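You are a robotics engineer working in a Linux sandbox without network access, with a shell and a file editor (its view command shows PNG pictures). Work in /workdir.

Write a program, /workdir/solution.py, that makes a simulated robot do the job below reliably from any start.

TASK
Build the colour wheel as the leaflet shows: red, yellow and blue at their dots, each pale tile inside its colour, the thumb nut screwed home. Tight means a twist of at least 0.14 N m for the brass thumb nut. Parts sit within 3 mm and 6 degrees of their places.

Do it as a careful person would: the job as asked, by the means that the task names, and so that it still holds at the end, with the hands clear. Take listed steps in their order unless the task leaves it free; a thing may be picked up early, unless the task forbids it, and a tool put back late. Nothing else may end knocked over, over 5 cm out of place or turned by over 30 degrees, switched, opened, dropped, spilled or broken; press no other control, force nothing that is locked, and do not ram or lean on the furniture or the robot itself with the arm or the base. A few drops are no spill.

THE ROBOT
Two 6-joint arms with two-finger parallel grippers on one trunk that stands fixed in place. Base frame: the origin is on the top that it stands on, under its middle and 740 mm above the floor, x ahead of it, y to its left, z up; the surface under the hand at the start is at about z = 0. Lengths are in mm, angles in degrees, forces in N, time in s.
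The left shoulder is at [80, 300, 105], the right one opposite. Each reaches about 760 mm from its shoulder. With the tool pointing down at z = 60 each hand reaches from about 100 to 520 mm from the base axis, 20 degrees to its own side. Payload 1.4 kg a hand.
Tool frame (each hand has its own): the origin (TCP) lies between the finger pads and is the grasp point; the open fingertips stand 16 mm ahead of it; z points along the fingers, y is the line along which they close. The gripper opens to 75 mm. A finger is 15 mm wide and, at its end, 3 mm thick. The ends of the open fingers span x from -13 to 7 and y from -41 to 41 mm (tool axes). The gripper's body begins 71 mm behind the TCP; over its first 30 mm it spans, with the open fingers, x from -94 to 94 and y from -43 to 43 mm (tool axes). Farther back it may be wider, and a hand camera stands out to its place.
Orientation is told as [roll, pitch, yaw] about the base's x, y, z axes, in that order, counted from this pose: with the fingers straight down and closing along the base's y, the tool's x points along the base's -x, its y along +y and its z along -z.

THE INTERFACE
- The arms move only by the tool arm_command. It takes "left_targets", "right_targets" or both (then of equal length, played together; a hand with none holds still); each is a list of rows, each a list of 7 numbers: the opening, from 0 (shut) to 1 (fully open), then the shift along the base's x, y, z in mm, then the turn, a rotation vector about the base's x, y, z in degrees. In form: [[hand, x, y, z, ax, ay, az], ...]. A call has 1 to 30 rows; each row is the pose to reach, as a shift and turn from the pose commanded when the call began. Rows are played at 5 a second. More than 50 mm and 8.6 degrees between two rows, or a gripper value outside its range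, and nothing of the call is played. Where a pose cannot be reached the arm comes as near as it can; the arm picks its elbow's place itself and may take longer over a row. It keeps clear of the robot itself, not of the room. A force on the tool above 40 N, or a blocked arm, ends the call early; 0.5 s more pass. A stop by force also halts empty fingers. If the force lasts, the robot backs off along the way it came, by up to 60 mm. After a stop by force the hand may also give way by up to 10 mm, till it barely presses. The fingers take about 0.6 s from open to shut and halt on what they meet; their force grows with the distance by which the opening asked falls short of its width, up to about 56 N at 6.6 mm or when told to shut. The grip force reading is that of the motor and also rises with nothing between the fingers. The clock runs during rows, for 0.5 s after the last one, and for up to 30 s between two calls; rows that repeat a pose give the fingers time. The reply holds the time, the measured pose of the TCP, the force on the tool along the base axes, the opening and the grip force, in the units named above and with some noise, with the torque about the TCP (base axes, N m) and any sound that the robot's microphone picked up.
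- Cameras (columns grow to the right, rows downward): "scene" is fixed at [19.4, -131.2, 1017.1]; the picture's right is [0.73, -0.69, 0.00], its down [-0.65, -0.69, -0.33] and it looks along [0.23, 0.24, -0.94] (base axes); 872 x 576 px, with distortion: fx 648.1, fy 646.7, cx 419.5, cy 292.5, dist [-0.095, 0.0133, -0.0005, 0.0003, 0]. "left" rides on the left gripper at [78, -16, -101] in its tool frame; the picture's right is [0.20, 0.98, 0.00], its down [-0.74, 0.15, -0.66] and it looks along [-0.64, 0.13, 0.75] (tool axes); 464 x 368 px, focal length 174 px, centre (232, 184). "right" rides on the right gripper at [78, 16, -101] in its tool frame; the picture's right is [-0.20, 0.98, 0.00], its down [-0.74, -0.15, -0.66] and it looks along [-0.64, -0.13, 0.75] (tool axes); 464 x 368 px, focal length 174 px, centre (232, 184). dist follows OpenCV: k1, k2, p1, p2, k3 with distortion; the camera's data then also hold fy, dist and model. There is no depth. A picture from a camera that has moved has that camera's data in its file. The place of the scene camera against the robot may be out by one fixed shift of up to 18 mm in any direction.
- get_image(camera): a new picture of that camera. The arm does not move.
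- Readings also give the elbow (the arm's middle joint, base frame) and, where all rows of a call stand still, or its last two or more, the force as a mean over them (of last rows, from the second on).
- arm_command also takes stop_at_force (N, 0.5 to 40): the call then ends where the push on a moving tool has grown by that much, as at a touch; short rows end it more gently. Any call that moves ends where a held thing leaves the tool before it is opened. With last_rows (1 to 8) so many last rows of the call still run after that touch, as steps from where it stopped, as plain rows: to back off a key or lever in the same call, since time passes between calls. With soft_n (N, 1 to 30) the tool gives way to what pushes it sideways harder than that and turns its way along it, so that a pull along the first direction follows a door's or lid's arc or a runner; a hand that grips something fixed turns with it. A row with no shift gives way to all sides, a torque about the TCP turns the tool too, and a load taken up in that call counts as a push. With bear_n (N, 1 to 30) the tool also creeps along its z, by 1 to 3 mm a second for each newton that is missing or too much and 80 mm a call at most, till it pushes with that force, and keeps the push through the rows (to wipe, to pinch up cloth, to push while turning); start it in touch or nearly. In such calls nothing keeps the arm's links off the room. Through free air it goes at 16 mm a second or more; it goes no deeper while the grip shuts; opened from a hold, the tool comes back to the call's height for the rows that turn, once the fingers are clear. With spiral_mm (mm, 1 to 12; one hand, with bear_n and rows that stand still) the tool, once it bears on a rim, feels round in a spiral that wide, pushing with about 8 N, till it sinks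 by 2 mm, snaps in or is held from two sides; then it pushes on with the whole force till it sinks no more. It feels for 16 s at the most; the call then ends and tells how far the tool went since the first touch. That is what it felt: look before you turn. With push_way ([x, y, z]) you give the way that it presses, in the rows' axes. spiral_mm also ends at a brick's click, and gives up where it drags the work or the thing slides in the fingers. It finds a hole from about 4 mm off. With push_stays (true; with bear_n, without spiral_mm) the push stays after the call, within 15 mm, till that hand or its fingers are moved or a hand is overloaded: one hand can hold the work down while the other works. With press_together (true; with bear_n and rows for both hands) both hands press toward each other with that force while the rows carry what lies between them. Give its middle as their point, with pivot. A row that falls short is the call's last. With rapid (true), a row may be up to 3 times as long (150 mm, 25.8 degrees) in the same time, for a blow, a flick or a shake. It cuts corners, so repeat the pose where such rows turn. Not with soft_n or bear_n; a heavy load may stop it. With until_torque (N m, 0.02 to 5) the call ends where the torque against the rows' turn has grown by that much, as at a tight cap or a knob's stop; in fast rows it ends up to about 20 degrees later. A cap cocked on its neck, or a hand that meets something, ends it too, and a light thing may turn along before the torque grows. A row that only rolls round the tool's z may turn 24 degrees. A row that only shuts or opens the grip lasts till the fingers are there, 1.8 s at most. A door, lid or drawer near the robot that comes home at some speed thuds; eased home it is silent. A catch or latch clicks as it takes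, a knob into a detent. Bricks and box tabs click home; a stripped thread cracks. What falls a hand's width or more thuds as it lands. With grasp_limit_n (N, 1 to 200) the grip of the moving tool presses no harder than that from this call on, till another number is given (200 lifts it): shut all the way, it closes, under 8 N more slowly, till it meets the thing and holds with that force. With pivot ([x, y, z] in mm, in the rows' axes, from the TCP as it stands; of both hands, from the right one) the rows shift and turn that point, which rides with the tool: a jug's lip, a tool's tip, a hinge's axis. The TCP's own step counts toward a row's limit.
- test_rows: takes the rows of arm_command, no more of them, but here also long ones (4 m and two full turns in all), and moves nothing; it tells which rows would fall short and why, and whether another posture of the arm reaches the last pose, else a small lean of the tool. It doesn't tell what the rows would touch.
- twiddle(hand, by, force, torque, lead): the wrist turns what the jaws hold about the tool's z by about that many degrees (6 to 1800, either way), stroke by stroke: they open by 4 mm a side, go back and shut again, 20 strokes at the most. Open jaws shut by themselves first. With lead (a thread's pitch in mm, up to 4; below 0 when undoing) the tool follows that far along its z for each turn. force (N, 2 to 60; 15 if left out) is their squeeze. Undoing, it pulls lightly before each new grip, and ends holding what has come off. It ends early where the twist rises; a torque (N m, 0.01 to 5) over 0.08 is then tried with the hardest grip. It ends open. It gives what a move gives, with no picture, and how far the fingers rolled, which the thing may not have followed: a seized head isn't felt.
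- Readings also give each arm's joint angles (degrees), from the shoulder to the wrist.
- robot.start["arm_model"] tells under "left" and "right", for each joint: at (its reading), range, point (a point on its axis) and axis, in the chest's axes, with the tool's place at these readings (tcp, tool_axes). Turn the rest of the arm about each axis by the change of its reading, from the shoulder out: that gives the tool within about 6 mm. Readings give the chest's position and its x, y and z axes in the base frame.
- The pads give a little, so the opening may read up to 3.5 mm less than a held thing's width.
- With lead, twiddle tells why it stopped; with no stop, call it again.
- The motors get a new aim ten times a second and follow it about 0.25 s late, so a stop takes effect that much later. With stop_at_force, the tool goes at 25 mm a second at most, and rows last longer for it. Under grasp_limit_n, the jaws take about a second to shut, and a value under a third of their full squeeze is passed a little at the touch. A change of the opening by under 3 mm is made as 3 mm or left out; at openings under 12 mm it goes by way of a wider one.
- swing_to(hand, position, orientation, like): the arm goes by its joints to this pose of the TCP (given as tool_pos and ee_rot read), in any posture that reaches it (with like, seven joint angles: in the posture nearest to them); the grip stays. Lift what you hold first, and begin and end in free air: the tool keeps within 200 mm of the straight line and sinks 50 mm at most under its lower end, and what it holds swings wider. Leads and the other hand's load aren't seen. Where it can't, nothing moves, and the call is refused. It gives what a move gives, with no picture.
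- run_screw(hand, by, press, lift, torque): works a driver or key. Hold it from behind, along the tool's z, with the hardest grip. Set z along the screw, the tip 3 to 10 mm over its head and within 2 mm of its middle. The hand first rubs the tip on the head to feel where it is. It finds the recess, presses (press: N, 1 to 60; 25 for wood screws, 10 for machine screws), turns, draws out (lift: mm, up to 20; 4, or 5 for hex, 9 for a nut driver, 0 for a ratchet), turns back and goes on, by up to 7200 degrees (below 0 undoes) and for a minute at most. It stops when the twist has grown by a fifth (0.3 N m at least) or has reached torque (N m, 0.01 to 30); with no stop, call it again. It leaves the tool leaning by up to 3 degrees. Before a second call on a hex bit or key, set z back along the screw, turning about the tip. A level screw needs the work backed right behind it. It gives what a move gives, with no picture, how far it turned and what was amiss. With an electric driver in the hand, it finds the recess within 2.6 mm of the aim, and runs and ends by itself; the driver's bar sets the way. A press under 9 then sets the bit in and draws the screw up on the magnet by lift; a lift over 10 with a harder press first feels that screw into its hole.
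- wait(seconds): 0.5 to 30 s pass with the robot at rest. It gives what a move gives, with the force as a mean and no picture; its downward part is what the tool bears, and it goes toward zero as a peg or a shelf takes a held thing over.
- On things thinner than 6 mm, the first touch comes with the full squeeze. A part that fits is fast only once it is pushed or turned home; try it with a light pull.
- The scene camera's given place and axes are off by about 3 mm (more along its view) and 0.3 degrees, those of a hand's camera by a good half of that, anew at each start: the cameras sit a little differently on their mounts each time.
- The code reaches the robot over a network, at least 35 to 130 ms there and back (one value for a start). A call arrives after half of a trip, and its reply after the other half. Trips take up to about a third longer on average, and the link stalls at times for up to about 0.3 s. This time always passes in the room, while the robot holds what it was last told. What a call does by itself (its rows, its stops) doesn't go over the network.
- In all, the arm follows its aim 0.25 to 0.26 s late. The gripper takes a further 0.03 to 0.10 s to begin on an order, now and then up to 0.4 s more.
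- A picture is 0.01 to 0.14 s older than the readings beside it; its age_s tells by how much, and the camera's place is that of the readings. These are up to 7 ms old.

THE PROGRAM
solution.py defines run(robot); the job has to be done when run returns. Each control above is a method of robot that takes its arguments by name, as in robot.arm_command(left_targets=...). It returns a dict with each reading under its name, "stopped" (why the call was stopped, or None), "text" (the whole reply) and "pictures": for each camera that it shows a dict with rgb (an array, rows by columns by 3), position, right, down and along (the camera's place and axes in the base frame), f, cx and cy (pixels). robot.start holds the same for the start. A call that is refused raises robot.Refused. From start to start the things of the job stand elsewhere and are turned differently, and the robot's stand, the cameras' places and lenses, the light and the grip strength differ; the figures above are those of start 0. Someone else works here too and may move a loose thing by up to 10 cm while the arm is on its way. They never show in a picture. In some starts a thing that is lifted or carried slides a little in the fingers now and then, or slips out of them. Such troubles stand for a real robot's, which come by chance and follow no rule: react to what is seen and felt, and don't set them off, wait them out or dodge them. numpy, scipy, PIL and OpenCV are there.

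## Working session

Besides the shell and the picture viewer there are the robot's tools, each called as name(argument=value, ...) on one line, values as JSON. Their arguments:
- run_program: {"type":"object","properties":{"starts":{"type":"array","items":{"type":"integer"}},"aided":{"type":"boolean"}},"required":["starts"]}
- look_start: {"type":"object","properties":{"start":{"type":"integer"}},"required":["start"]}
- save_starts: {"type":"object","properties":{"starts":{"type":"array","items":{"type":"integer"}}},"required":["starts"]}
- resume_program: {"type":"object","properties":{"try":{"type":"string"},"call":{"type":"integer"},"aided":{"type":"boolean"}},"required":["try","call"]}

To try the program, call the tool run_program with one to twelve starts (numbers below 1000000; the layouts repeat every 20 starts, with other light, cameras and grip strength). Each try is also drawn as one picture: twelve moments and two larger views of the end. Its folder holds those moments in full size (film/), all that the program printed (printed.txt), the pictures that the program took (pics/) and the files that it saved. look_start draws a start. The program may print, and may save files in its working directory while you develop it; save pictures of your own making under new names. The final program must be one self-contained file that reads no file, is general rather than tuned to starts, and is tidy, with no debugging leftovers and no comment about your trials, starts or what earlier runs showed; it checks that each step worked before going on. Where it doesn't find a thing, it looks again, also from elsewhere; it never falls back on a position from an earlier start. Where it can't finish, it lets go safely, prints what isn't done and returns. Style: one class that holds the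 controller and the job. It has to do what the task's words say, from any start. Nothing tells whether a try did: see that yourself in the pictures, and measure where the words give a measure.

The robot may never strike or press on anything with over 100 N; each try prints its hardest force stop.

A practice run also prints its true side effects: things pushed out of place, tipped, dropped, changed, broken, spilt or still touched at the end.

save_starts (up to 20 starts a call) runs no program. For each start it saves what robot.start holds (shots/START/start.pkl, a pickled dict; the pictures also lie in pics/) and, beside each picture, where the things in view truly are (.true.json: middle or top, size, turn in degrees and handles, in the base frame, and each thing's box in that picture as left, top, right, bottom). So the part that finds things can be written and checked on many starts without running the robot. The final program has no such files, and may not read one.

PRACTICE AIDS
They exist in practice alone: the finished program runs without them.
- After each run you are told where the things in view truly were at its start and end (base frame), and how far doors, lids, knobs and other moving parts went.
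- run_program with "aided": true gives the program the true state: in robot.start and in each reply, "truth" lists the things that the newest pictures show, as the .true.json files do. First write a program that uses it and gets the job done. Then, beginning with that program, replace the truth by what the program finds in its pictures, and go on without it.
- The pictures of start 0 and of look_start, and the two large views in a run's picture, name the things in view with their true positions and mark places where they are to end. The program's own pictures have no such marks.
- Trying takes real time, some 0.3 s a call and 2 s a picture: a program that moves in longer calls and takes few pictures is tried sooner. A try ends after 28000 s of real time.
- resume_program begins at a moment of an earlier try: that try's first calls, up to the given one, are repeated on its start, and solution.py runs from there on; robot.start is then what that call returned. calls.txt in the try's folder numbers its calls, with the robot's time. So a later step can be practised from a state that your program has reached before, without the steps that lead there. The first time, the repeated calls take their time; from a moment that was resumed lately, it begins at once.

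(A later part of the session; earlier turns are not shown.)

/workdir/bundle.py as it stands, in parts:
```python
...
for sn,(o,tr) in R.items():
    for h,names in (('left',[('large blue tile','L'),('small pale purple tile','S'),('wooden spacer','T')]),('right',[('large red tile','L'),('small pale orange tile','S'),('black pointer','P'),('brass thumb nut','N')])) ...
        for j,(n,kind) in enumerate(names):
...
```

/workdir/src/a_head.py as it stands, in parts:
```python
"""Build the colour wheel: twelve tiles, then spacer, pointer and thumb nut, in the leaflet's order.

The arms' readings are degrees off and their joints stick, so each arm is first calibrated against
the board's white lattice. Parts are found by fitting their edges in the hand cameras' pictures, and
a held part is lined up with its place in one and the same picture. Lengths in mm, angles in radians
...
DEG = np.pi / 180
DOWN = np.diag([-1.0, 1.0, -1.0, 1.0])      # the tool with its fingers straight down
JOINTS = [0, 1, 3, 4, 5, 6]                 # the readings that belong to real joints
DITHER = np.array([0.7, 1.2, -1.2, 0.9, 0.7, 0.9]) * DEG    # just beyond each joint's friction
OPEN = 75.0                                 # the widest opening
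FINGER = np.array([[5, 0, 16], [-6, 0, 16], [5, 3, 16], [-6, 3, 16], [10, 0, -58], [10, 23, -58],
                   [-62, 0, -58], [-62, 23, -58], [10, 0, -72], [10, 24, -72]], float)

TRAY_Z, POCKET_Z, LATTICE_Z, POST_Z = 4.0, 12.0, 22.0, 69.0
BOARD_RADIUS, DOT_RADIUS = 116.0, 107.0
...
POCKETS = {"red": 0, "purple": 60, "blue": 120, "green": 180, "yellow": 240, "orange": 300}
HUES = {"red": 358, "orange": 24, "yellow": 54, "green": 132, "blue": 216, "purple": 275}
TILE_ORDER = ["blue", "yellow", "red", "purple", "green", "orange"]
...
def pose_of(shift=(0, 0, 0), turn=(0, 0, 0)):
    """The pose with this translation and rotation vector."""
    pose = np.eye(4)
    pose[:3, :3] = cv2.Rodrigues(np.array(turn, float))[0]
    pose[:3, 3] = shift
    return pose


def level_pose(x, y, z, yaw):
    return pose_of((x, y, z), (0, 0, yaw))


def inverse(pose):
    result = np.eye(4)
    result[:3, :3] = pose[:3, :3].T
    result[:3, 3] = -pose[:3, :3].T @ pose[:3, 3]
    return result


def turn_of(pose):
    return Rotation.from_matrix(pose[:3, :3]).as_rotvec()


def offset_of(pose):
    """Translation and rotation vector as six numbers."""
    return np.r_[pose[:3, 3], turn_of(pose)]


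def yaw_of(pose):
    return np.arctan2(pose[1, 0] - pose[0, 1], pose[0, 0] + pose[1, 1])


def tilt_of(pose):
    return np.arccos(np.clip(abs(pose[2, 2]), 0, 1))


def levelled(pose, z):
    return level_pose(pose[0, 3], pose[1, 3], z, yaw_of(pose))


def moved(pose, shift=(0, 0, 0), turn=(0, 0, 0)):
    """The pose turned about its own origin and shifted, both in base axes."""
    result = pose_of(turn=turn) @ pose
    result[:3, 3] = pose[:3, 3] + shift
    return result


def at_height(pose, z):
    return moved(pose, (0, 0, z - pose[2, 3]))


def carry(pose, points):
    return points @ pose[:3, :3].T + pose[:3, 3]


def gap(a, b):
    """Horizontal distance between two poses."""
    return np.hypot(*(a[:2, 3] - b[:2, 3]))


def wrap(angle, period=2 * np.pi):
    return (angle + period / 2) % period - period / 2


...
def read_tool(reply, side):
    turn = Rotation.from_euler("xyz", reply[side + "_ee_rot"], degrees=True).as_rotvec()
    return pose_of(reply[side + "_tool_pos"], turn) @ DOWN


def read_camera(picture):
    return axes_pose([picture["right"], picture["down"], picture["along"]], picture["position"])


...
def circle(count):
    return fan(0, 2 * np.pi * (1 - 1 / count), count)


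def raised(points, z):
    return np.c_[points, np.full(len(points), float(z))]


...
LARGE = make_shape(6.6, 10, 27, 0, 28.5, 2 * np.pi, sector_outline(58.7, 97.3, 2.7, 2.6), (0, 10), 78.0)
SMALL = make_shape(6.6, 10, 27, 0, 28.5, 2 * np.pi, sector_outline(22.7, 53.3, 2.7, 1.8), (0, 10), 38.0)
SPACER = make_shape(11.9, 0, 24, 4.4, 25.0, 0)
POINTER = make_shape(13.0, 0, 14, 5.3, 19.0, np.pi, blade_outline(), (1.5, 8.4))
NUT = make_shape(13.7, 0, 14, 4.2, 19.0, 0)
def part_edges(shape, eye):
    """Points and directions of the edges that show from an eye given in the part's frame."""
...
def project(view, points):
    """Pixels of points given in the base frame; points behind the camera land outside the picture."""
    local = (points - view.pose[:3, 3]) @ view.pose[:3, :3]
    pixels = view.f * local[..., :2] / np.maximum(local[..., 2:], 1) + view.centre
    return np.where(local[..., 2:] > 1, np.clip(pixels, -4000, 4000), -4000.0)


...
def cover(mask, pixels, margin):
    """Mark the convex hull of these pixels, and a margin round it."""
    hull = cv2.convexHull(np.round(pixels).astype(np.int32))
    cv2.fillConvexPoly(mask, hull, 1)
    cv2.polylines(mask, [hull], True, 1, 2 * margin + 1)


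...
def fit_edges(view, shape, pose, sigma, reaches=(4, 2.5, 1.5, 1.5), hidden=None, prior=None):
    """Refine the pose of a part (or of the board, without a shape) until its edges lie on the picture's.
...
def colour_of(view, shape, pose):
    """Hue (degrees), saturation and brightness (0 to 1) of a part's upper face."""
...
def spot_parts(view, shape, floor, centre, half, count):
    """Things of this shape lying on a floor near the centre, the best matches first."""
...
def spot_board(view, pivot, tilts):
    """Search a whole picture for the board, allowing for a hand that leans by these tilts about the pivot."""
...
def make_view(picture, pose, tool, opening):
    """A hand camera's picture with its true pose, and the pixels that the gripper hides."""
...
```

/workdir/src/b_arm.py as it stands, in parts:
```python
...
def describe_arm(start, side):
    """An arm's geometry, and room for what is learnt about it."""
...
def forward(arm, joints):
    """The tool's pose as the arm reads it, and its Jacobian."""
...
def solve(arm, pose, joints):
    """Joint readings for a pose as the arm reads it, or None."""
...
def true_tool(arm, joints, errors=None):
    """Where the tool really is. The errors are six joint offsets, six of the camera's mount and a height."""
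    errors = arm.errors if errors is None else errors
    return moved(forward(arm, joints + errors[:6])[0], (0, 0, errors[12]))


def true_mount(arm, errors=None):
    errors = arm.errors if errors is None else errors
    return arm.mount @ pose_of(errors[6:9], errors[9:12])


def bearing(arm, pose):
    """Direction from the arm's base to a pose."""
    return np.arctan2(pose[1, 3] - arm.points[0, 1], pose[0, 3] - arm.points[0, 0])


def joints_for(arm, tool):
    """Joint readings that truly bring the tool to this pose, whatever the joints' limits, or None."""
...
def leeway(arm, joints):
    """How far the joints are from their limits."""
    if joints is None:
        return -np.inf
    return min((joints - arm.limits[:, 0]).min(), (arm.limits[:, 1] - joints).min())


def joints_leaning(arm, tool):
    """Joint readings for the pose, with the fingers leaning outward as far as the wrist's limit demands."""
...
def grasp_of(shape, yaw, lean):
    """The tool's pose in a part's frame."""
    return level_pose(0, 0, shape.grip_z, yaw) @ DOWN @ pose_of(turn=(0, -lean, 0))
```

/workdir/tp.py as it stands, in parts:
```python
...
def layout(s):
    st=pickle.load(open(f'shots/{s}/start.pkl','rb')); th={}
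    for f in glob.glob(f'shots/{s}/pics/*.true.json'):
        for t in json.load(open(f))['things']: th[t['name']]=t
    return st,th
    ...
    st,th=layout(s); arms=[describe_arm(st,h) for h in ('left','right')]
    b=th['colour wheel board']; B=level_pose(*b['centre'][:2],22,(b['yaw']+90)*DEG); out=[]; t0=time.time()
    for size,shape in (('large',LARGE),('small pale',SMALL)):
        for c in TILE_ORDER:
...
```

```bash
cd /workdir && cat > src/c_job.py <<'E'


def list_parts():
    """The parts in the leaflet's order, each with its seat in the board's frame and how far it sinks into it."""
    def part(name, shape, seat, travel, colour=None):
        return SimpleNamespace(name=name, shape=shape, seat=seat, travel=travel, colour=colour,
                               pose=None, worth=0.0, placed=False)

    depth, post = LATTICE_Z - POCKET_Z, POST_Z - LATTICE_Z
    parts = [part(f"{kind} {colour} tile", shape, level_pose(0, 0, 0, POCKETS[colour] * DEG)
                  @ level_pose(shape.seat_radius, 0, -depth, 0), depth, colour)
             for kind, shape in (("large", LARGE), ("pale", SMALL)) for colour in TILE_ORDER]
    z = 0.0
    for name, shape in (("spacer", SPACER), ("pointer", POINTER), ("thumb nut", NUT)):
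        parts.append(part(name, shape, level_pose(0, 0, z, POCKETS["orange"] * DEG), post - z))
        z += shape.top
    return parts


def looks_like(part, colour):
    """Whether a hue, saturation and brightness are this part's."""
    hue, saturation, value = colour
    if part.shape is POINTER:
        return value < 0.36
    if part.shape is SPACER:
        return 12 < hue < 45 and 0.25 < saturation < 0.66 and value > 0.2
    if part.shape is NUT:
        return 25 < hue < 65 and saturation > 0.6
    nearest = min(HUES, key=lambda name: abs(wrap(HUES[name] - hue, 360)))
    return nearest == part.colour and saturation > (0.4 if part.shape is LARGE else 0.08)


def upright(x, y, z, yaw, lean=0.0):
    """A tool pose with the fingers down, or leaning away from the camera."""
    return level_pose(x, y, z, yaw) @ DOWN @ pose_of(turn=(0, -lean, 0))


class ColourWheel:
    """The controller of both arms, and the job."""

    def __init__(self, robot):
        self.robot, self.reply = robot, robot.start
        self.arms = [describe_arm(robot.start, side) for side in ("left", "right")]
        self.parts = list_parts()
        self.held, self.grip = None, None       # the part in hand, and its pose in the tool's frame
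        self.homes = []                         # where the parts lay at first

    # ---------------------------------------------------------------------------------------- moving

    def call(self, control, arm, **arguments):
        self.reply = getattr(self.robot, control)(**arguments)
        read = np.radians(self.reply[arm.side + "_joint angles"])[JOINTS]
        arm.joints = solve(arm, read_tool(self.reply, arm.side), read)
        self.log('call', control, arm, arguments)  #DEV

    def width(self, arm):
        return self.reply[arm.side + "_width"]

    def tool(self, arm):
        return true_tool(arm, arm.joints)

    def play(self, arm, path, **options):
        """Send an arm along these joint readings, about one row for each. False if it was stopped."""
        poses = [arm.aim]
        for joints in path:
            last, pose = poses[-1], forward(arm, joints)[0]
            shift, turn = pose[:3, 3] - last[:3, 3], turn_of(pose @ inverse(last))
            steps = int(max(np.linalg.norm(shift) / 48, np.linalg.norm(turn) / (8.3 * DEG))) + 1
            poses += [moved(last, shift * k / steps, turn * k / steps) for k in range(1, steps + 1)]
        poses.pop(0)
        while poses:
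            rows = []
            while poses and len(rows) < 30:
                turn = turn_of(poses[0] @ inverse(arm.aim)) / DEG
                if np.linalg.norm(turn) > 165:
                    break
                last = poses.pop(0)
                rows.append(np.r_[arm.opening / OPEN, last[:3, 3] - arm.aim[:3, 3], turn].tolist())
            self.call("arm_command", arm, **{arm.side + "_targets": rows}, **options)
            arm.aim = last
            if self.reply["stopped"]:
                arm.aim = read_tool(self.reply, arm.side)
                return False
        return True

    def aimed(self, arm):
        return solve(arm, arm.aim, arm.joints)

    def ease_to(self, arm, tool, pace=4.0, free=True):
        """A short move with a fading dither, which keeps the joints from sticking short of the goal."""
        start, goal = self.aimed(arm), joints_leaning(arm, tool)
        if goal is None:
            return False
        rows = int(np.linalg.norm(tool[:3, 3] - true_tool(arm, start)[:3, 3]) / pace) + 1
        path = [start + (goal - start) * min(1, k / rows) + DITHER * (-1) ** k * min(1, (rows + 11 - k) / 11)
                for k in range(1, rows + 12)]
        if not self.play(arm, path):
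            return False
        self.note('ease', 'free' if free else 'push', 'miss', np.r_[self.tool(arm)[:3, 3] - tool[:3, 3], turn_of(self.tool(arm) @ inverse(tool)) / DEG], 'F', self.reply[arm.side + '_force'])  #DEV
        if free:
            miss = arm.joints - goal
            far = np.linalg.norm(self.tool(arm)[:3, 3] - tool[:3, 3]) > 1.5
            arm.aim = forward(arm, goal + miss * (0.9 if far else 0.6))[0]
        return True

    def vertical(self, arm, start, z, pace=20.0):
        """Joint readings that take the tool from a pose straight up or down to a height."""
        heights = np.linspace(start[2, 3], z, int(abs(z - start[2, 3]) / pace) + 2)[1:]
        return [joints_leaning(arm, at_height(start, height)) for height in heights]

    def cruising_height(self, arm, tool):
        """The TCP height at which the hand and its load pass over the knobs and, near it, over the post."""
        below, span = (self.held.shape.grip_z, max(50, self.held.shape.span)) if self.held else (16, 50)
        near = np.clip((span + 80 - gap(tool, arm.board)) / 50, 0, 1) if arm.board is not None else 1
        return below + 54 + 36 * near

    def travel(self, arm, goal):
        """Up, across and down to a tool pose. False if the arm didn't get there."""
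        if arm.parked:
            for other in self.arms:
                if not other.parked:
                    self.park(other)
        arm.parked = False
        here = true_tool(arm, self.aimed(arm))
        above = [at_height(pose, max(pose[2, 3], self.cruising_height(arm, pose))) for pose in (here, goal)]
        first, last = (joints_leaning(arm, pose) for pose in above)
        if first is None or last is None:
            return False
        path = self.vertical(arm, here, above[0][2, 3]) + [first]
        steps = int(max(gap(here, goal) / 32, abs(last - first).max() / (7 * DEG))) + 2
        for share in np.linspace(0, 1, steps + 1)[1:]:
            pose = true_tool(arm, first + (last - first) * share)
            pose[0, 3] = min(pose[0, 3], max(here[0, 3], goal[0, 3]) + 5)
            z = (1 - share) * above[0][2, 3] + share * above[1][2, 3]
            path.append(joints_leaning(arm, at_height(pose, max(z, self.cruising_height(arm, pose)))))
        path += [last] + self.vertical(arm, above[1], goal[2, 3])
        self.play(arm, [joints for joints in path + path[-1:] if joints is not None])
        return np.linalg.norm(self.tool(arm)[:3, 3] - goal[:3, 3]) < 16

    def rise(self, arm, by, pace=10.0):
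        here = true_tool(arm, self.aimed(arm))
        path = self.vertical(arm, here, self.tool(arm)[2, 3] + by, pace)
        self.play(arm, [joints for joints in path + path[-1:] if joints is not None])

    def set_jaws(self, arm, opening, **options):
        arm.opening = opening
        self.call("arm_command", arm, **{arm.side + "_targets": [[opening / OPEN, 0, 0, 0, 0, 0, 0]] * 2}, **options)

    def park(self, arm):
        """Move a hand out of the other one's way."""
        arm.parked = False
        self.travel(arm, upright(330, arm.sign * 450, 120, arm.sign * 0.4))
        arm.parked = True

    # --------------------------------------------------------------------------------------- looking

    def look(self, arm):
        picture = self.robot.get_image(camera=arm.side)["pictures"][arm.side]
        arm.joints = solve(arm, read_camera(picture) @ inverse(arm.mount), arm.joints)
        tool = self.tool(arm)
        view = make_view(picture, tool @ true_mount(arm), tool, self.width(arm) + 1)
        self.log('view', arm, picture, view)  #DEV
        return view

    def find_board(self, arm, view, spread=0.5):
        """Bring the board's pose up to date from a picture; spread is how far (degrees) the hand may lean."""
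        sigma = (10, 10, 4 * spread, spread, spread, 10)
        fit = fit_edges(view, None, levelled(arm.board, LATTICE_Z), sigma, (6, 4, 2.5, 1.5, 1.5))
        if fit.share < 0.6 or fit.count < 100:
            self.note('board lost', fit.share, fit.count)  #DEV
            fit = spot_board(view, self.tool(arm)[:3, 3], [np.zeros(2)])
        if fit is None:
            return False
        arm.board = fit.pose
        self.log('fit', None, fit)  #DEV
        return True

    def viewpoint(self, arm, target, turn, lean, z=125):
        """A tool pose that looks at a target, turned by so much from the arm's own heading."""
        yaw = bearing(arm, target) + turn
        place = target[:2, 3] - (40 + 200 * lean) * np.array([np.cos(yaw), np.sin(yaw)])
        base = arm.points[0, :2]
        radius = np.linalg.norm(place - base)
        return upright(*(base + (place - base) * np.clip(radius, 210, 390) / radius), z, yaw, lean)

    def fit_errors(self, arm, sightings):
        """Choose the arm's errors so that all sightings show one level board. Gives the worst misfit."""
        spread = np.r_[np.array([0.6, 0.6, 0.6, 4, 3, 2]) * DEG, [1.5] * 3, [0.15 * DEG] * 3, 15]
        noise = np.array([0.7, 0.7, 0.3, 0.1 * DEG, 0.1 * DEG, 0.2 * DEG])

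        def boards(errors):
            return [true_tool(arm, joints, errors) @ true_mount(arm, errors) @ seen for joints, seen in sightings]

        def misfits(values):
            board = inverse(level_pose(values[13], values[14], LATTICE_Z, values[15]))
            return np.concatenate([offset_of(board @ pose) / noise for pose in boards(values[:13])]
                                  + [values[:13] / spread])

        last = boards(arm.errors)[-1]
        result = least_squares(misfits, np.r_[arm.errors, last[:2, 3], yaw_of(last)], x_scale="jac")
        arm.errors = result.x[:13]
        arm.board = boards(arm.errors)[-1]
        self.note('calib', arm.side, arm.errors[:6] / DEG, arm.errors[6:9], arm.errors[12], 'worst', abs(result.fun[:-13]).max(), 'board', arm.board[:3, 3], yaw_of(arm.board) / DEG)  #DEV
        return abs(result.fun[:-13]).max()

    def calibrate(self, arm):
        """Learn an arm's errors from several views of the board."""
        tilts = [np.array([a, b]) * DEG for a in (-4, 0, 4) for b in (-4, 0, 4)]
        for x, y in ((310, 100), (260, 40), (330, 180), (240, 140)):
            self.travel(arm, upright(x, arm.sign * y, 140, -arm.sign * 0.4))
            view = self.look(arm)
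            fit = spot_board(view, self.tool(arm)[:3, 3], tilts)
            if fit is None:
                continue
            sightings = [(arm.joints, inverse(view.pose) @ fit.pose)]
            worst = self.fit_errors(arm, sightings)
            for turn, lean, z in ((75, 0, 125), (0, -12, 110), (-75, 0, 125), (0, 18, 125)):
                self.travel(arm, self.viewpoint(arm, arm.board, turn * DEG, lean * DEG, z))
                view = self.look(arm)
                if self.find_board(arm, view, 3 / len(sightings)):
                    sightings.append((arm.joints, inverse(view.pose) @ arm.board))
                    worst = self.fit_errors(arm, sightings)
            if len(sightings) >= 4 and worst < 6:
                return
        raise RuntimeError("the board can't be found")

    def recognise(self, arm, view, wanted):
        """Note where the wanted parts lie in a picture, if it shows them better than any before."""
        centre = carry(self.tool(arm), np.array([-10.0, 0, 0]))
        for shape in (LARGE, SMALL, SPACER, POINTER, NUT):
            alike = [part for part in wanted if part.shape is shape]
            for fit in spot_parts(view, shape, TRAY_Z, centre, 140, 12) if alike else []:
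                whole = len(part_edges(shape, carry(inverse(fit.pose), view.pose[:3, 3]))[0])
                worth = fit.share * np.sqrt(fit.count / whole)
                for part in alike:
                    if (looks_like(part, fit.colour) and worth > max(0.62, part.worth)
                            and gap(fit.pose, arm.board) > BOARD_RADIUS):
                        part.pose, part.worth = fit.pose, worth
                        self.log('fit', shape, fit)  #DEV
                        self.note('  saw', part.name, worth, fit.pose[:3, 3], yaw_of(fit.pose) / DEG, fit.colour)  #DEV

    def survey(self, arm):
        """Look over the tray on this arm's side of the board."""
        middle = arm.board[1, 3] + arm.sign * 265
        for x, y, lean in ((380, -50, 0), (250, -50, -12), (250, 50, -12), (380, 50, 0)):
            self.travel(arm, upright(x, middle + arm.sign * y, 90, 0, lean * DEG))
            self.recognise(arm, self.look(arm), self.parts)

    def search(self, part):
        """Look for a part that isn't where it was."""
        self.note('search', part.name)  #DEV
        last, part.pose, part.worth = part.pose, None, 0.0
        places = [np.array([x, y]) for x in (230, 360) for y in range(-480, 481, 120)]
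        if last is not None:
            places.sort(key=lambda place: np.linalg.norm(place - last[:2, 3]))
        for x, y in places:
            arm = self.arms[int(y < 0)]
            arm.opening = OPEN
            self.travel(arm, self.viewpoint(arm, level_pose(x + 40, y, 0, 0), 0, -8 * DEG, 100))
            self.recognise(arm, self.look(arm), [part])
            if part.worth > 0.75:
                break
        if part.pose is None:
            raise RuntimeError(f"the {part.name} can't be found")

    # -------------------------------------------------------------------------------------- planning

    def strain(self, arm, tool):
        """How awkward a tool pose is: near a joint's limit, the arm's base, the mast or the leaflet."""
        corners = carry(tool, BODY)
        if (np.linalg.norm(corners[:, :2] - arm.points[0, :2], axis=1).min() < 85
                or np.linalg.norm(corners[:, :2], axis=1).min() < 60):
            return np.inf
        room = leeway(arm, joints_for(arm, tool))
        overhang = (corners[:, 0] - 0.55 * corners[:, 2]).max() - np.sort(np.array(self.homes)[:, 0])[-2] - 35
        return (7 * DEG / room) ** 2 + max(0, overhang) / 5 if room > 3.5 * DEG else np.inf

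    def grasps(self, shape):
        """Ways to hold a part, each with a cost."""
        yaws = np.arange(-180, 180, 15)
        if shape is SMALL:
            yaws = yaws[abs(yaws) < 110]
        if shape is POINTER:
            yaws = [0, 180]
        return [(grasp_of(shape, yaw * DEG, lean * DEG), (lean / 11) ** 2, lean)
                for lean in (0, 10, 20, 30) for yaw in yaws]

    def best_move(self, part, source, targets, height, upright_only=False):
        """The cheapest (cost, arm, grasp, target) that takes a part from a pose to one of the targets."""
        best = (np.inf, None, None, None)
        for arm in self.arms:
            for grasp, cost, lean in self.grasps(part.shape):
                if cost >= best[0] or (lean and upright_only):
                    break
                if part.shape.period == 0 and part.shape is not None:
                    pass
                cost += self.strain(arm, moved(source @ grasp, (0, 0, 20)))
                for target in targets(arm) if cost < best[0] else []:
                    total = cost + self.strain(arm, moved(target @ grasp, (0, 0, height)))
                    if total < best[0]:
                        best = (total, arm, grasp, target)
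        return best

    def seats(self, arm, part):
        """The poses in which a part sits right."""
        period = part.shape.period or np.pi / 6
        return [arm.board @ part.seat @ level_pose(0, 0, 0, yaw) for yaw in np.arange(0, 2 * np.pi - 1e-6, period)]

    def free_spot(self, part):
        """The roomiest place on the table between the mast and the board."""
        board = self.arms[0].board[:2, 3]
        others = self.homes + [other.pose[:2, 3] for other in self.parts
                               if other.pose is not None and other is not part and not other.placed]

        def room(place):
            return min(np.linalg.norm(place) - 60, np.linalg.norm(place - board) - BOARD_RADIUS,
                       np.linalg.norm(others - place, axis=1).min() - 70, 75) + place[0] / 50

        return max((np.array([x, y]) for x in range(110, 250, 10) for y in range(-100, 101, 10)), key=room)

    def plan(self, part):
        """The arm, grasp and target for a part's next move, and whether that only sets it down on the way."""
        def direct(source):
            return self.best_move(part, source, lambda arm: self.seats(arm, part), part.travel + 5, part.shape is NUT)

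        cost, *move = direct(part.pose)
        relay = False
        if cost > 4:
            x, y = self.free_spot(part)
            for yaw in np.arange(0, part.shape.period or 1e-3, np.pi / 6):
                stop = level_pose(x, y, 0, yaw)
                onward = direct(stop)[0] + 3.5
                if onward < cost:
                    stops = [stop @ level_pose(0, 0, 0, k) for k in np.arange(0, 6.28, part.shape.period or np.pi / 6)]
                    first, *way = self.best_move(part, part.pose, lambda arm: stops, 10)
                    if first + onward < cost:
                        cost, move, relay = first + onward, way, True
        if cost == np.inf:
            raise RuntimeError(f"the {part.name} is out of reach")
        self.note('plan', part.name, move[0].side, 'cost', cost, 'yaw', yaw_of(move[1] @ DOWN) / DEG, 'lean', tilt_of(move[1]) / DEG, 'relay', relay)  #DEV
        return (*move, relay)

    # -------------------------------------------------------------------------------------- handling

    def refit(self, arm, view, part):
        """Bring a lying part's pose up to date if it is still about where it was."""
        fit = fit_edges(view, part.shape, part.pose, (8, 8, 1.5, 0.7, 0.7, 8), (6, 4, 2.5, 1.5, 1.5))
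        self.note('refit', fit.share, fit.count, offset_of(inverse(part.pose) @ fit.pose)[:3], 'z', fit.pose[2, 3], colour_of(view, part.shape, fit.pose))  #DEV
        self.log('fit', part.shape, fit)  #DEV
        if fit.share < 0.65 or fit.count < 30 or not looks_like(part, colour_of(view, part.shape, fit.pose)):
            return False
        part.pose = fit.pose
        return True

    def pick(self, arm, part, grasp):
        """Take a part from where it lies. False if it has to be tried anew."""
        arm.opening = 2 * part.shape.radius + 24
        self.travel(arm, moved(part.pose @ grasp, (0, 0, 32)))
        view = self.look(arm)
        if not self.refit(arm, view, part):
            part.worth = 0.0
            self.recognise(arm, view, [part])
            if not part.worth:
                self.search(part)
            return False
        for _ in range(3):
            self.ease_to(arm, levelled(part.pose, part.pose[2, 3]) @ grasp, 6)
            if not self.refit(arm, self.look(arm), part):
                self.rise(arm, 30)
                return False
            grip = inverse(self.tool(arm)) @ part.pose
            if np.linalg.norm((grasp @ grip)[:3, 3]) < 2.5:
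                break
        self.set_jaws(arm, 0)
        self.note('shut', self.width(arm), self.reply[arm.side + '_gripper_force'], 'off', (grasp @ grip)[:3, 3])  #DEV
        grip[1, 3] = 0
        self.held, self.grip = part, grip
        if self.holding(arm):
            self.rise(arm, 30)
            if self.check_grip(arm, self.look(arm)):
                return True
        self.let_go(arm)
        return False

    def holding(self, arm):
        return abs(self.width(arm) + 1.5 - 2 * self.held.shape.radius) < 4

    def let_go(self, arm):
        """Open the jaws a little and draw them up."""
        part, self.held = self.held, None
        part.pose = self.tool(arm) @ self.grip
        self.set_jaws(arm, 2 * part.shape.radius + 11)
        self.rise(arm, 30)

    def check_grip(self, arm, view):
        """Measure how the held part sits in the fingers, and hide it in the view. False if it's gone."""
        shape, tool = self.held.shape, self.tool(arm)
        if not self.holding(arm):
            return False
        fit = fit_edges(view, shape, tool @ self.grip, (4, 4, 1.5, 2, 2, 8))
        self.log('fit', shape, fit)  #DEV
        self.note('grip', fit.share, fit.count, 'change', offset_of(inverse(tool @ self.grip) @ fit.pose) / [1, 1, 1, DEG, DEG, DEG], 'at', (inverse(tool) @ fit.pose)[:3, 3])  #DEV
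        self.grip = inverse(tool) @ fit.pose
        outline = [raised(circle(16) * shape.radius, z) for z in (shape.foot, shape.top)]
        cover(view.hidden, project(view, carry(fit.pose, np.vstack(outline))), 3)
        if shape.plate:
            outline = [raised(shape.points, z) for z in shape.plate]
            cover(view.hidden, project(view, carry(fit.pose, np.vstack(outline))), 3)
        return True

    def hand_for(self, target, height=0.0):
        """The tool pose that holds the part so high over a target."""
        return moved(target @ inverse(self.grip), (0, 0, height))

    def set_down(self, arm, target):
        self.travel(arm, self.hand_for(target, 15))
        self.ease_to(arm, self.hand_for(target, -2), free=False)
        self.let_go(arm)

    def line_up(self, arm, seat):
        """Hold the part just over its seat, going by pictures that show both. False if either is lost."""
        part = self.held
        for _ in range(5):
            self.ease_to(arm, self.hand_for(arm.board @ seat, part.travel + 3))
            view = self.look(arm)
            if not self.check_grip(arm, view) or not self.find_board(arm, view):
                return False
            miss = offset_of(inverse(arm.board @ seat) @ self.tool(arm) @ self.grip)
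            self.note('lineup', miss / [1, 1, 1, DEG, DEG, DEG], 'board', arm.board[:3, 3], turn_of(arm.board) / DEG)  #DEV
            if np.hypot(*miss[:2]) < 0.9 and (part.shape.hole or abs(miss[5]) < 0.8 * DEG):
                break
        return True

    def insert(self, arm, target):
        """Bring the held part to its seat and leave it there."""
        part = self.held
        seat = inverse(arm.board) @ target
        self.travel(arm, self.hand_for(target, part.travel + 10))
        view = self.look(arm)
        if self.check_grip(arm, view) and self.find_board(arm, view):
            for attempt in range(5):
                if not self.line_up(arm, seat):
                    break
                target = arm.board @ seat
                self.ease_to(arm, self.hand_for(target, part.travel - 10), 1.5, free=False)
                height = (inverse(target) @ self.tool(arm) @ self.grip)[2, 3]
                self.note('height', height, 'attempt', attempt)  #DEV
                self.probe(arm, seat)  #DEV
                if height < part.travel - 6:
                    self.ease_to(arm, self.hand_for(target, -3), 4, free=False)
                    self.note('final height', (inverse(target) @ self.tool(arm) @ self.grip)[2, 3])  #DEV
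                    self.let_go(arm)
                    return self.is_seated(arm, part, seat)
        raise RuntimeError(f"the {part.name} doesn't go in")

    def is_seated(self, arm, part, seat):
        view = self.look(arm)
        self.find_board(arm, view)
        fit = fit_edges(view, part.shape, arm.board @ seat, (3, 3, 3, 3, 3, 3))
        self.log('fit', part.shape, fit)  #DEV
        miss = offset_of(inverse(arm.board @ seat) @ fit.pose)
        self.note('seated', fit.share, fit.count, miss / [1, 1, 1, DEG, DEG, DEG])  #DEV
        return True

    def install(self, part):
        for _ in range(8):
            if part.pose is None:
                self.search(part)
            arm, grasp, target, relay = self.plan(part)
            if not self.pick(arm, part, grasp):
                continue
            if relay:
                self.set_down(arm, target)
            elif self.insert(arm, target):
                part.placed = True
                return
        raise RuntimeError(f"the {part.name} isn't in its place")

    def build(self):
        for arm in self.arms:
            arm.parked = True
        for arm in self.arms:
            self.calibrate(arm)
            self.survey(arm)
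        self.homes = [part.pose[:2, 3] for part in self.parts if part.pose is not None]
        for part in self.parts[:14]:
            self.install(part)
            self.checkpoint(part.name)  #DEV


def run(robot):
    ColourWheel(robot).build()
E
python3 - <<'E'
s=open('/workdir/src/a_head.py').read()
s=s.replace('''[10, 0, -72], [10, 24, -72]], float)
''','''[10, 0, -72], [10, 24, -72]], float)
BODY = np.array([[-94, -43, -71], [-94, 43, -71], [94, -35, -85], [94, 35, -85]], float)    # the hand's corners
''')
open('/workdir/src/a_head.py','w').write(s)
E
cat > src/z_dev.py <<'E'


import pickle, traceback, time as _time, base64, zlib
np.set_printoptions(precision=2, suppress=True, linewidth=200)
def _fmt(v):
    if isinstance(v, (float, np.floating)): return '%.2f' % v
    if isinstance(v, (np.ndarray, list, tuple)):
        try: return '[' + ' '.join('%.2f' % x for x in np.ravel(v)) + ']'
        except Exception: return str(v)
    return str(v)
def _shape_name(s): return None if s is None else [n for n in ('LARGE', 'SMALL', 'SPACER', 'POINTER', 'NUT') if globals()[n] is s][0]
class Dev(ColourWheel):
    def __init__(self, robot):
        self.events = []; self.ncall = 0; self.npic = 0; self.out = open('notes.txt', 'w'); self.states = {}; self.t0 = _time.time()
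        if STATE is None: super().__init__(robot)
        else:
            self.robot, self.reply = robot, robot.start
            d = pickle.loads(zlib.decompress(base64.b64decode(STATE)))
            for p in d['parts']: p.shape = globals()[p.shape]
            vars(self).update(d)
            if 'left_width' not in self.reply: self.reply = d['last_reply']
    def note(self, *a):
        print('%6.1f c%d p%d' % (self.reply['time_s'], self.ncall, self.npic), *map(_fmt, a), file=self.out, flush=True)
    def log(self, kind, *a):
        if kind == 'call':
            self.ncall += 1
            control, arm, args = a
            r = {k: v for k, v in self.reply.items() if k not in ('pictures', 'truth')}
            self.events.append(('call', self.ncall, control, arm.side, args, r, arm.joints))
            if self.reply['stopped']: self.note('STOPPED', self.reply['stopped'])
            elif 'short' in self.reply['text'] or 'reach' in self.reply['text']: self.note('TEXT', self.reply['text'][:300].replace('\n', ' | '))
        elif kind == 'view':
            self.ncall += 1; self.npic += 1
            arm, picture, view = a
            self.events.append(('view', self.npic, arm.side, dict(f=picture['f'], cx=picture['cx'], cy=picture['cy']), view.pose, self.tool(arm), self.width(arm), arm.joints, self.ncall))
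        elif kind == 'fit':
            self.events.append(('fit', self.npic, _shape_name(a[0]), a[1].pose, a[1].share, a[1].count))
    def checkpoint(self, name):
        d = {k: v for k, v in vars(self).items() if k not in ('robot', 'reply', 'events', 'out', 'states', 't0')}
        d['last_reply'] = {k: v for k, v in self.reply.items() if k not in ('pictures', 'truth')}
        shapes = [p.shape for p in self.parts]
        for p in self.parts: p.shape = _shape_name(p.shape)
        self.states[self.ncall] = (name, pickle.dumps(d))
        for p, s in zip(self.parts, shapes): p.shape = s
        self.note('CHECKPOINT', name)
    def probe(self, arm, seat):
        view = self.look(arm); board, grip = arm.board, self.grip
        if self.check_grip(arm, view) and self.find_board(arm, view):
            self.note('  probe', offset_of(inverse(arm.board @ seat) @ self.tool(arm) @ self.grip) / [1, 1, 1, DEG, DEG, DEG], 'board moved', offset_of(inverse(board) @ arm.board) / [1, 1, 1, DEG, DEG, DEG])
        arm.board, self.grip = board, grip
def run(robot):
    job = Dev(robot)
    try:
        MAIN(job)
    except Exception:
        traceback.print_exc(); print(traceback.format_exc()[-700:])
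    job.note('END real', _time.time() - job.t0)
    pickle.dump((job.events, job.states), open('log.pkl', 'wb'))
    print('time', job.reply['time_s'], 'placed', sum(p.placed for p in job.parts))
E
cat > build.py <<'E'
"""build.py final | dev [main.py [run_dir ncall]]"""
import sys,re,pickle,base64,zlib
from types import SimpleNamespace
src=''.join(open(f'src/{n}.py').read() for n in ('a_head','b_arm','c_job'))
if sys.argv[1]=='final':
    src=''.join(l for l in src.splitlines(True) if '#DEV' not in l)
else:
    state=None
    if len(sys.argv)>3:
        state=base64.b64encode(zlib.compress(pickle.load(open(sys.argv[3]+'/log.pkl','rb'))[1][int(sys.argv[4])][1])).decode()
    src+=open('src/z_dev.py').read()+f'STATE = {state!r}\n'
    src+=open(sys.argv[2]).read() if len(sys.argv)>2 else 'def MAIN(job): job.build()\n'
compile(src,'solution.py','exec')
open('solution.py','w').write(src); print(len(src.splitlines()),'lines')
E
python3 build.py dev
cat > tplan.py <<'E'
import sys,time
from tp import layout
exec(open('solution.py').read())
import os; os.chdir('tmp')
for s in map(int,sys.argv[1:]):
    os.chdir('..'); st,th=layout(s); os.chdir('tmp'); job=Dev(SimpleNamespace(start=st)); job.out=open('/dev/null','w')
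    b=th['colour wheel board']
    for a in job.arms: a.board=level_pose(*b['centre'][:2],22,(b['yaw']+90)*DEG)
    for p in job.parts:
        t=th[{'spacer':'wooden spacer','pointer':'black pointer','thumb nut':'brass thumb nut'}.get(p.name,p.name.replace('pale','small pale'))]
        p.pose=level_pose(*t['centre'][:2],4,(t['yaw']+(90 if p.shape is not POINTER else 90))*DEG)
    job.homes=[p.pose[:2,3] for p in job.parts]; out=[]; t0=time.time()
    for p in job.parts:
        o=''
        for k in range(3):
            try: arm,g,t,relay=job.plan(p)
            except RuntimeError: o+='XX'; break
            o+=arm.side[0]+'%d'%round(tilt_of(g)/DEG)
            if not relay: break
            p.pose=t
        p.placed=True; out.append('%6s'%o)
    print('%2d'%s,*out,job.free_spot(p),'%.0fs'%(time.time()-t0))
E
python3 tplan.py 0 2 4 5 7 8 9 11 12 15 17
```

```text
1072 lines
 0     l0     l0    l20   r0l0     l0     l0    r20     r0     l0     l0     l0   r0l0     l0   r0l0   r0l0 [210  10] 39s
 2     l0     l0     r0   r0l0     r0     l0     r0     r0     l0     l0     l0     r0     l0    r10     r0 [130 -30] 15s
 4     l0     l0    l20   r0l0     r0     l0    r20     r0     l0     l0     l0     r0     l0   r0l0   r0l0 [190   0] 28s
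 5     l0     l0     r0     r0     r0     l0     r0     r0     l0     l0     l0     r0     l0     r0     r0 [ 110 -100] 7s
 7     l0    l20     r0     r0     r0   l0r0     r0     r0     r0     r0     l0     r0    l20     r0     r0 [160 -10] 25s
 8     l0     l0    r20   r0l0     r0     l0    r10     r0     l0     l0     l0     r0     l0    r20   r0l0 [160 -20] 22s
 9     l0     l0     r0    r20     r0    l20     r0     r0     l0     l0     l0     r0     l0     r0     r0 [180 -80] 7s
11     l0     l0     r0     r0     r0    l20     r0     r0    l10    l10     l0     r0    l10     r0     r0 [170  10] 7s
12     l0     l0    r20   r0l0     r0     l0     r0     r0     l0     l0     l0     r0     l0   r0l0     r0 [190 -30] 19s
15     l0     l0     r0     r0    l20     l0    r20     r0     l0     l0     l0     r0     l0    r10     r0 [200 -50] 6sTraceback (most recent call last):
  File "/workdir/tplan.py", line 10, in <module>
    t=th[{'spacer':'wooden spacer','pointer':'black pointer','thumb nut':'brass thumb nut'}.get(p.name,p.name.replace('pale','small pale'))]
      ~~^^^^^^^^^^^^^^^^^^^^^^^^^^^^^^^^^^^^^^^^^^^^^^^^^^^^^^^^^^^^^^^^^^^^^^^^^^^^^^^^^^^^^^^^^^^^^^^^^^^^^^^^^^^^^^^^^^^^^^^^^^^^^^^^^^^^
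KeyError: 'small pale blue tile'
```

run_program(starts=[1,9,0], aided=true)

```text
start 1: the program ran to its end; ended at 327 s after 164 calls; force stops 0; side effects: wheel outer purple is still touched; picture: runs/006_start1/film.png
truly, at the start (base frame, mm): colour wheel board middle [339.0, -5.0, 34.0], turned -91.0 degrees; large red tile middle [333.0, -225.0, 18.0], turned -77.0 degrees; large orange tile middle [442.0, 314.0, 18.0], turned -111.0 degrees; large yellow tile middle [264.0, 343.0, 18.0], turned 71.0 degrees; large green tile middle [235.0, -233.0, 18.0], turned -91.0 degrees; large blue tile middle [349.0, 325.0, 18.0], turned -85.0 degrees; large purple tile middle [433.0, -216.0, 18.0], turned 101.0 degrees; small pale red tile middle [238.0, 226.0, 18.0], turned -69.0 degrees; small pale orange tile middle [312.0, -321.0, 18.0], turned 10.0 degrees; small pale yellow tile middle [382.0, -313.0, 18.0], turned -165.0 degrees; small pale green tile middle [370.0, 208.0, 18.0], turned -119.0 degrees; small pale blue tile middle [242.0, -328.0, 18.0], turned -15.0 degrees; small pale purple tile middle [305.0, 214.0, 18.0], turned 61.0 degrees; wooden spacer middle [437.0, 192.0, 16.0], turned -99.0 degrees; black pointer middle [303.0, -380.0, 11.0], turned -85.0 degrees; brass thumb nut middle [447.0, -346.0, 11.0], turned 95.0 degrees
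truly, at the end (base frame, mm): colour wheel board middle [339.0, -5.0, 34.0], turned -91.0 degrees; large red tile middle [413.0, -8.0, 25.0], turned -91.0 degrees; large orange tile middle [442.0, 314.0, 18.0], turned -111.0 degrees; large yellow tile middle [300.0, -70.0, 25.0], turned 149.0 degrees; large green tile middle [235.0, -233.0, 18.0], turned -91.0 degrees; large blue tile middle [302.0, 60.0, 25.0], turned 28.0 degrees; large purple tile middle [378.0, 60.0, 30.0], turned -26.0 degrees; small pale red tile middle [238.0, 226.0, 18.0], turned -69.0 degrees; small pale orange tile middle [312.0, -321.0, 18.0], turned 10.0 degrees; small pale yellow tile middle [382.0, -313.0, 18.0], turned -165.0 degrees; small pale blue tile middle [242.0, -328.0, 18.0], turned -15.0 degrees; small pale purple tile middle [305.0, 213.0, 18.0], turned 61.0 degrees; black pointer middle [303.0, -380.0, 11.0], turned -85.0 degrees; brass thumb nut middle [447.0, -346.0, 11.0], turned 95.0 degrees; tile tray middle [347.0, 278.0, 7.0], turned -99.0 degrees; colour wheel leaflet middle [620.0, 9.0, 133.0], turned -90.0 degrees
Traceback (most recent call last):
  File "solution.py", line 1065, in run
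    MAIN(job)
    ~~~~^^^^^
  File "solution.py", line 1072, in MAIN
    def MAIN(job): job.build()
                   ~~~~~~~~~^^
  File "solution.py", line 1006, in build
    self.install(part)
    ~~~~~~~~~~~~^^^^^^
  File "solution.py", line 993, in install
    elif self.insert(arm, target):
         ~~~~~~~~~~~^^^^^^^^^^^^^
  File "solution.py", line 973, in insert
    raise RuntimeError(f"the {part.name} doesn't go in")
RuntimeError: the large purple tile doesn't go in
Traceback (most recent call last):
  File "solution.py", line 1065, in run
    MAIN(job)
    ~~~~^^^^^
  File "solution.py", line 1072, in MAIN
    def MAIN(job): job.build()
                   ~~~~~~~~~^^
  File "solution.py", line 1006, in build
    self.install(part)
    ~~~~~~~~~~~~^^^^^^
  File "solution.py", line 993, in install
    elif self.insert(arm, target):
         ~~~~~~~~~~~^^^^^^^^^^^^^
  File "solution.py", line 973, in insert
    raise RuntimeError(f"the {part.name} doesn't go in")
RuntimeError: the large purple tile doesn't go in

time 327.1 placed 3

start 9: the program ran to its end; ended at 358 s after 178 calls; force stops 0; side effects: wheel outer green is still touched; picture: runs/006_start9/film.png
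truly, at the start (base frame, mm): colour wheel board middle [358.0, -6.0, 34.0], turned -88.0 degrees; large red tile middle [348.0, -247.0, 18.0], turned -175.0 degrees; large orange tile middle [437.0, 319.0, 18.0], turned -103.0 degrees; large yellow tile middle [257.0, 322.0, 18.0], turned 79.0 degrees; large green tile middle [245.0, -213.0, 18.0], turned -101.0 degrees; large blue tile middle [343.0, 316.0, 18.0], turned -77.0 degrees; large purple tile middle [443.0, -232.0, 18.0], turned 91.0 degrees; small pale red tile middle [248.0, 202.0, 18.0], turned -61.0 degrees; small pale orange tile middle [305.0, -314.0, 18.0], turned 0.0 degrees; small pale yellow tile middle [375.0, -318.0, 18.0], turned -175.0 degrees; small pale green tile middle [381.0, 203.0, 18.0], turned -111.0 degrees; small pale blue tile middle [235.0, -308.0, 18.0], turned -25.0 degrees; small pale purple tile middle [316.0, 199.0, 18.0], turned 69.0 degrees; wooden spacer middle [450.0, 198.0, 16.0], turned -91.0 degrees; black pointer middle [286.0, -370.0, 11.0], turned -95.0 degrees; brass thumb nut middle [434.0, -362.0, 11.0], turned 85.0 degrees
truly, at the end (base frame, mm): colour wheel board middle [358.0, -6.0, 34.0], turned -88.0 degrees; large red tile middle [433.0, -4.0, 25.0], turned -88.0 degrees; large orange tile middle [437.0, 319.0, 18.0], turned -103.0 degrees; large yellow tile middle [322.0, -72.0, 25.0], turned 151.0 degrees; large green tile middle [284.0, -7.0, 28.0], turned 92.0 degrees; large blue tile middle [318.0, 58.0, 25.0], turned 31.0 degrees; large purple tile middle [394.0, 60.0, 25.0], turned -29.0 degrees; small pale red tile middle [248.0, 202.0, 18.0], turned -61.0 degrees; small pale orange tile middle [305.0, -314.0, 18.0], turned 0.0 degrees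; small pale yellow tile middle [375.0, -318.0, 18.0], turned -175.0 degrees; small pale green tile middle [381.0, 203.0, 18.0], turned -111.0 degrees; small pale blue tile middle [235.0, -308.0, 18.0], turned -25.0 degrees; small pale purple tile middle [316.0, 199.0, 18.0], turned 69.0 degrees; black pointer middle [286.0, -370.0, 11.0], turned -95.0 degrees; brass thumb nut middle [434.0, -362.0, 11.0], turned 85.0 degrees; tile tray middle [348.0, 269.0, 7.0], turned -91.0 degrees
Traceback (most recent call last):
  File "solution.py", line 1065, in run
    MAIN(job)
    ~~~~^^^^^
  File "solution.py", line 1072, in MAIN
    def MAIN(job): job.build()
                   ~~~~~~~~~^^
  File "solution.py", line 1006, in build
    self.install(part)
    ~~~~~~~~~~~~^^^^^^
  File "solution.py", line 993, in install
    elif self.insert(arm, target):
         ~~~~~~~~~~~^^^^^^^^^^^^^
  File "solution.py", line 973, in insert
    raise RuntimeError(f"the {part.name} doesn't go in")
RuntimeError: the large green tile doesn't go in
Traceback (most recent call last):
  File "solution.py", line 1065, in run
    MAIN(job)
    ~~~~^^^^^
  File "solution.py", line 1072, in MAIN
    def MAIN(job): job.build()
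                   ~~~~~~~~~^^
  File "solution.py", line 1006, in build
    self.install(part)
    ~~~~~~~~~~~~^^^^^^
  File "solution.py", line 993, in install
    elif self.insert(arm, target):
         ~~~~~~~~~~~^^^^^^^^^^^^^
  File "solution.py", line 973, in insert
    raise RuntimeError(f"the {part.name} doesn't go in")
RuntimeError: the large green tile doesn't go in

time 357.9 placed 4

start 0: the program ran to its end; ended at 196 s after 88 calls; force stops 0; side effects: wheel outer yellow is still touched; picture: runs/006_start0/film.png
truly, at the start (base frame, mm): colour wheel board middle [374.0, 117.0, 34.0], turned -89.0 degrees; large red tile middle [356.0, -140.0, 18.0], turned -86.0 degrees; large orange tile middle [454.0, 431.0, 18.0], turned -102.0 degrees; large yellow tile middle [273.0, 431.0, 18.0], turned 80.0 degrees; large green tile middle [258.0, -132.0, 18.0], turned -100.0 degrees; large blue tile middle [360.0, 427.0, 18.0], turned -76.0 degrees; large purple tile middle [456.0, -149.0, 18.0], turned 92.0 degrees; small pale red tile middle [266.0, 311.0, 18.0], turned -60.0 degrees; small pale orange tile middle [319.0, -233.0, 18.0], turned 1.0 degrees; small pale yellow tile middle [389.0, -236.0, 18.0], turned -174.0 degrees; small pale green tile middle [399.0, 314.0, 18.0], turned -110.0 degrees; small pale blue tile middle [249.0, -227.0, 18.0], turned -24.0 degrees; small pale purple tile middle [334.0, 310.0, 18.0], turned 70.0 degrees; wooden spacer middle [468.0, 310.0, 16.0], turned -90.0 degrees; black pointer middle [300.0, -288.0, 11.0], turned -94.0 degrees; brass thumb nut middle [448.0, -279.0, 11.0], turned 86.0 degrees
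truly, at the end (base frame, mm): colour wheel board middle [374.0, 117.0, 34.0], turned -89.0 degrees; large red tile middle [356.0, -140.0, 18.0], turned -86.0 degrees; large orange tile middle [454.0, 431.0, 18.0], turned -102.0 degrees; large yellow tile middle [338.0, 51.0, 31.0], turned 150.0 degrees; large green tile middle [258.0, -132.0, 18.0], turned -100.0 degrees; large blue tile middle [336.0, 181.0, 25.0], turned 31.0 degrees; large purple tile middle [456.0, -149.0, 18.0], turned 92.0 degrees; small pale red tile middle [266.0, 311.0, 18.0], turned -60.0 degrees; small pale orange tile middle [319.0, -233.0, 18.0], turned 1.0 degrees; small pale yellow tile middle [389.0, -236.0, 18.0], turned -174.0 degrees; small pale blue tile middle [249.0, -227.0, 18.0], turned -24.0 degrees; small pale purple tile middle [334.0, 310.0, 18.0], turned 70.0 degrees; wooden spacer middle [468.0, 310.0, 16.0], turned -90.0 degrees; black pointer middle [300.0, -288.0, 11.0], turned -94.0 degrees; brass thumb nut middle [448.0, -279.0, 11.0], turned 86.0 degrees; tile and pointer tray middle [352.0, -200.0, 7.0], turned -94.0 degrees
Traceback (most recent call last):
  File "solution.py", line 1065, in run
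    MAIN(job)
    ~~~~^^^^^
  File "solution.py", line 1072, in MAIN
    def MAIN(job): job.build()
                   ~~~~~~~~~^^
  File "solution.py", line 1006, in build
    self.install(part)
    ~~~~~~~~~~~~^^^^^^
  File "solution.py", line 993, in install
    elif self.insert(arm, target):
         ~~~~~~~~~~~^^^^^^^^^^^^^
  File "solution.py", line 973, in insert
    raise RuntimeError(f"the {part.name} doesn't go in")
RuntimeError: the large yellow tile doesn't go in
Traceback (most recent call last):
  File "solution.py", line 1065, in run
    MAIN(job)
    ~~~~^^^^^
  File "solution.py", line 1072, in MAIN
    def MAIN(job): job.build()
                   ~~~~~~~~~^^
  File "solution.py", line 1006, in build
    self.install(part)
    ~~~~~~~~~~~~^^^^^^
  File "solution.py", line 993, in install
    elif self.insert(arm, target):
         ~~~~~~~~~~~^^^^^^^^^^^^^
  File "solution.py", line 973, in insert
    raise RuntimeError(f"the {part.name} doesn't go in")
RuntimeError: the large yellow tile doesn't go in

time 196.0 placed 1
```

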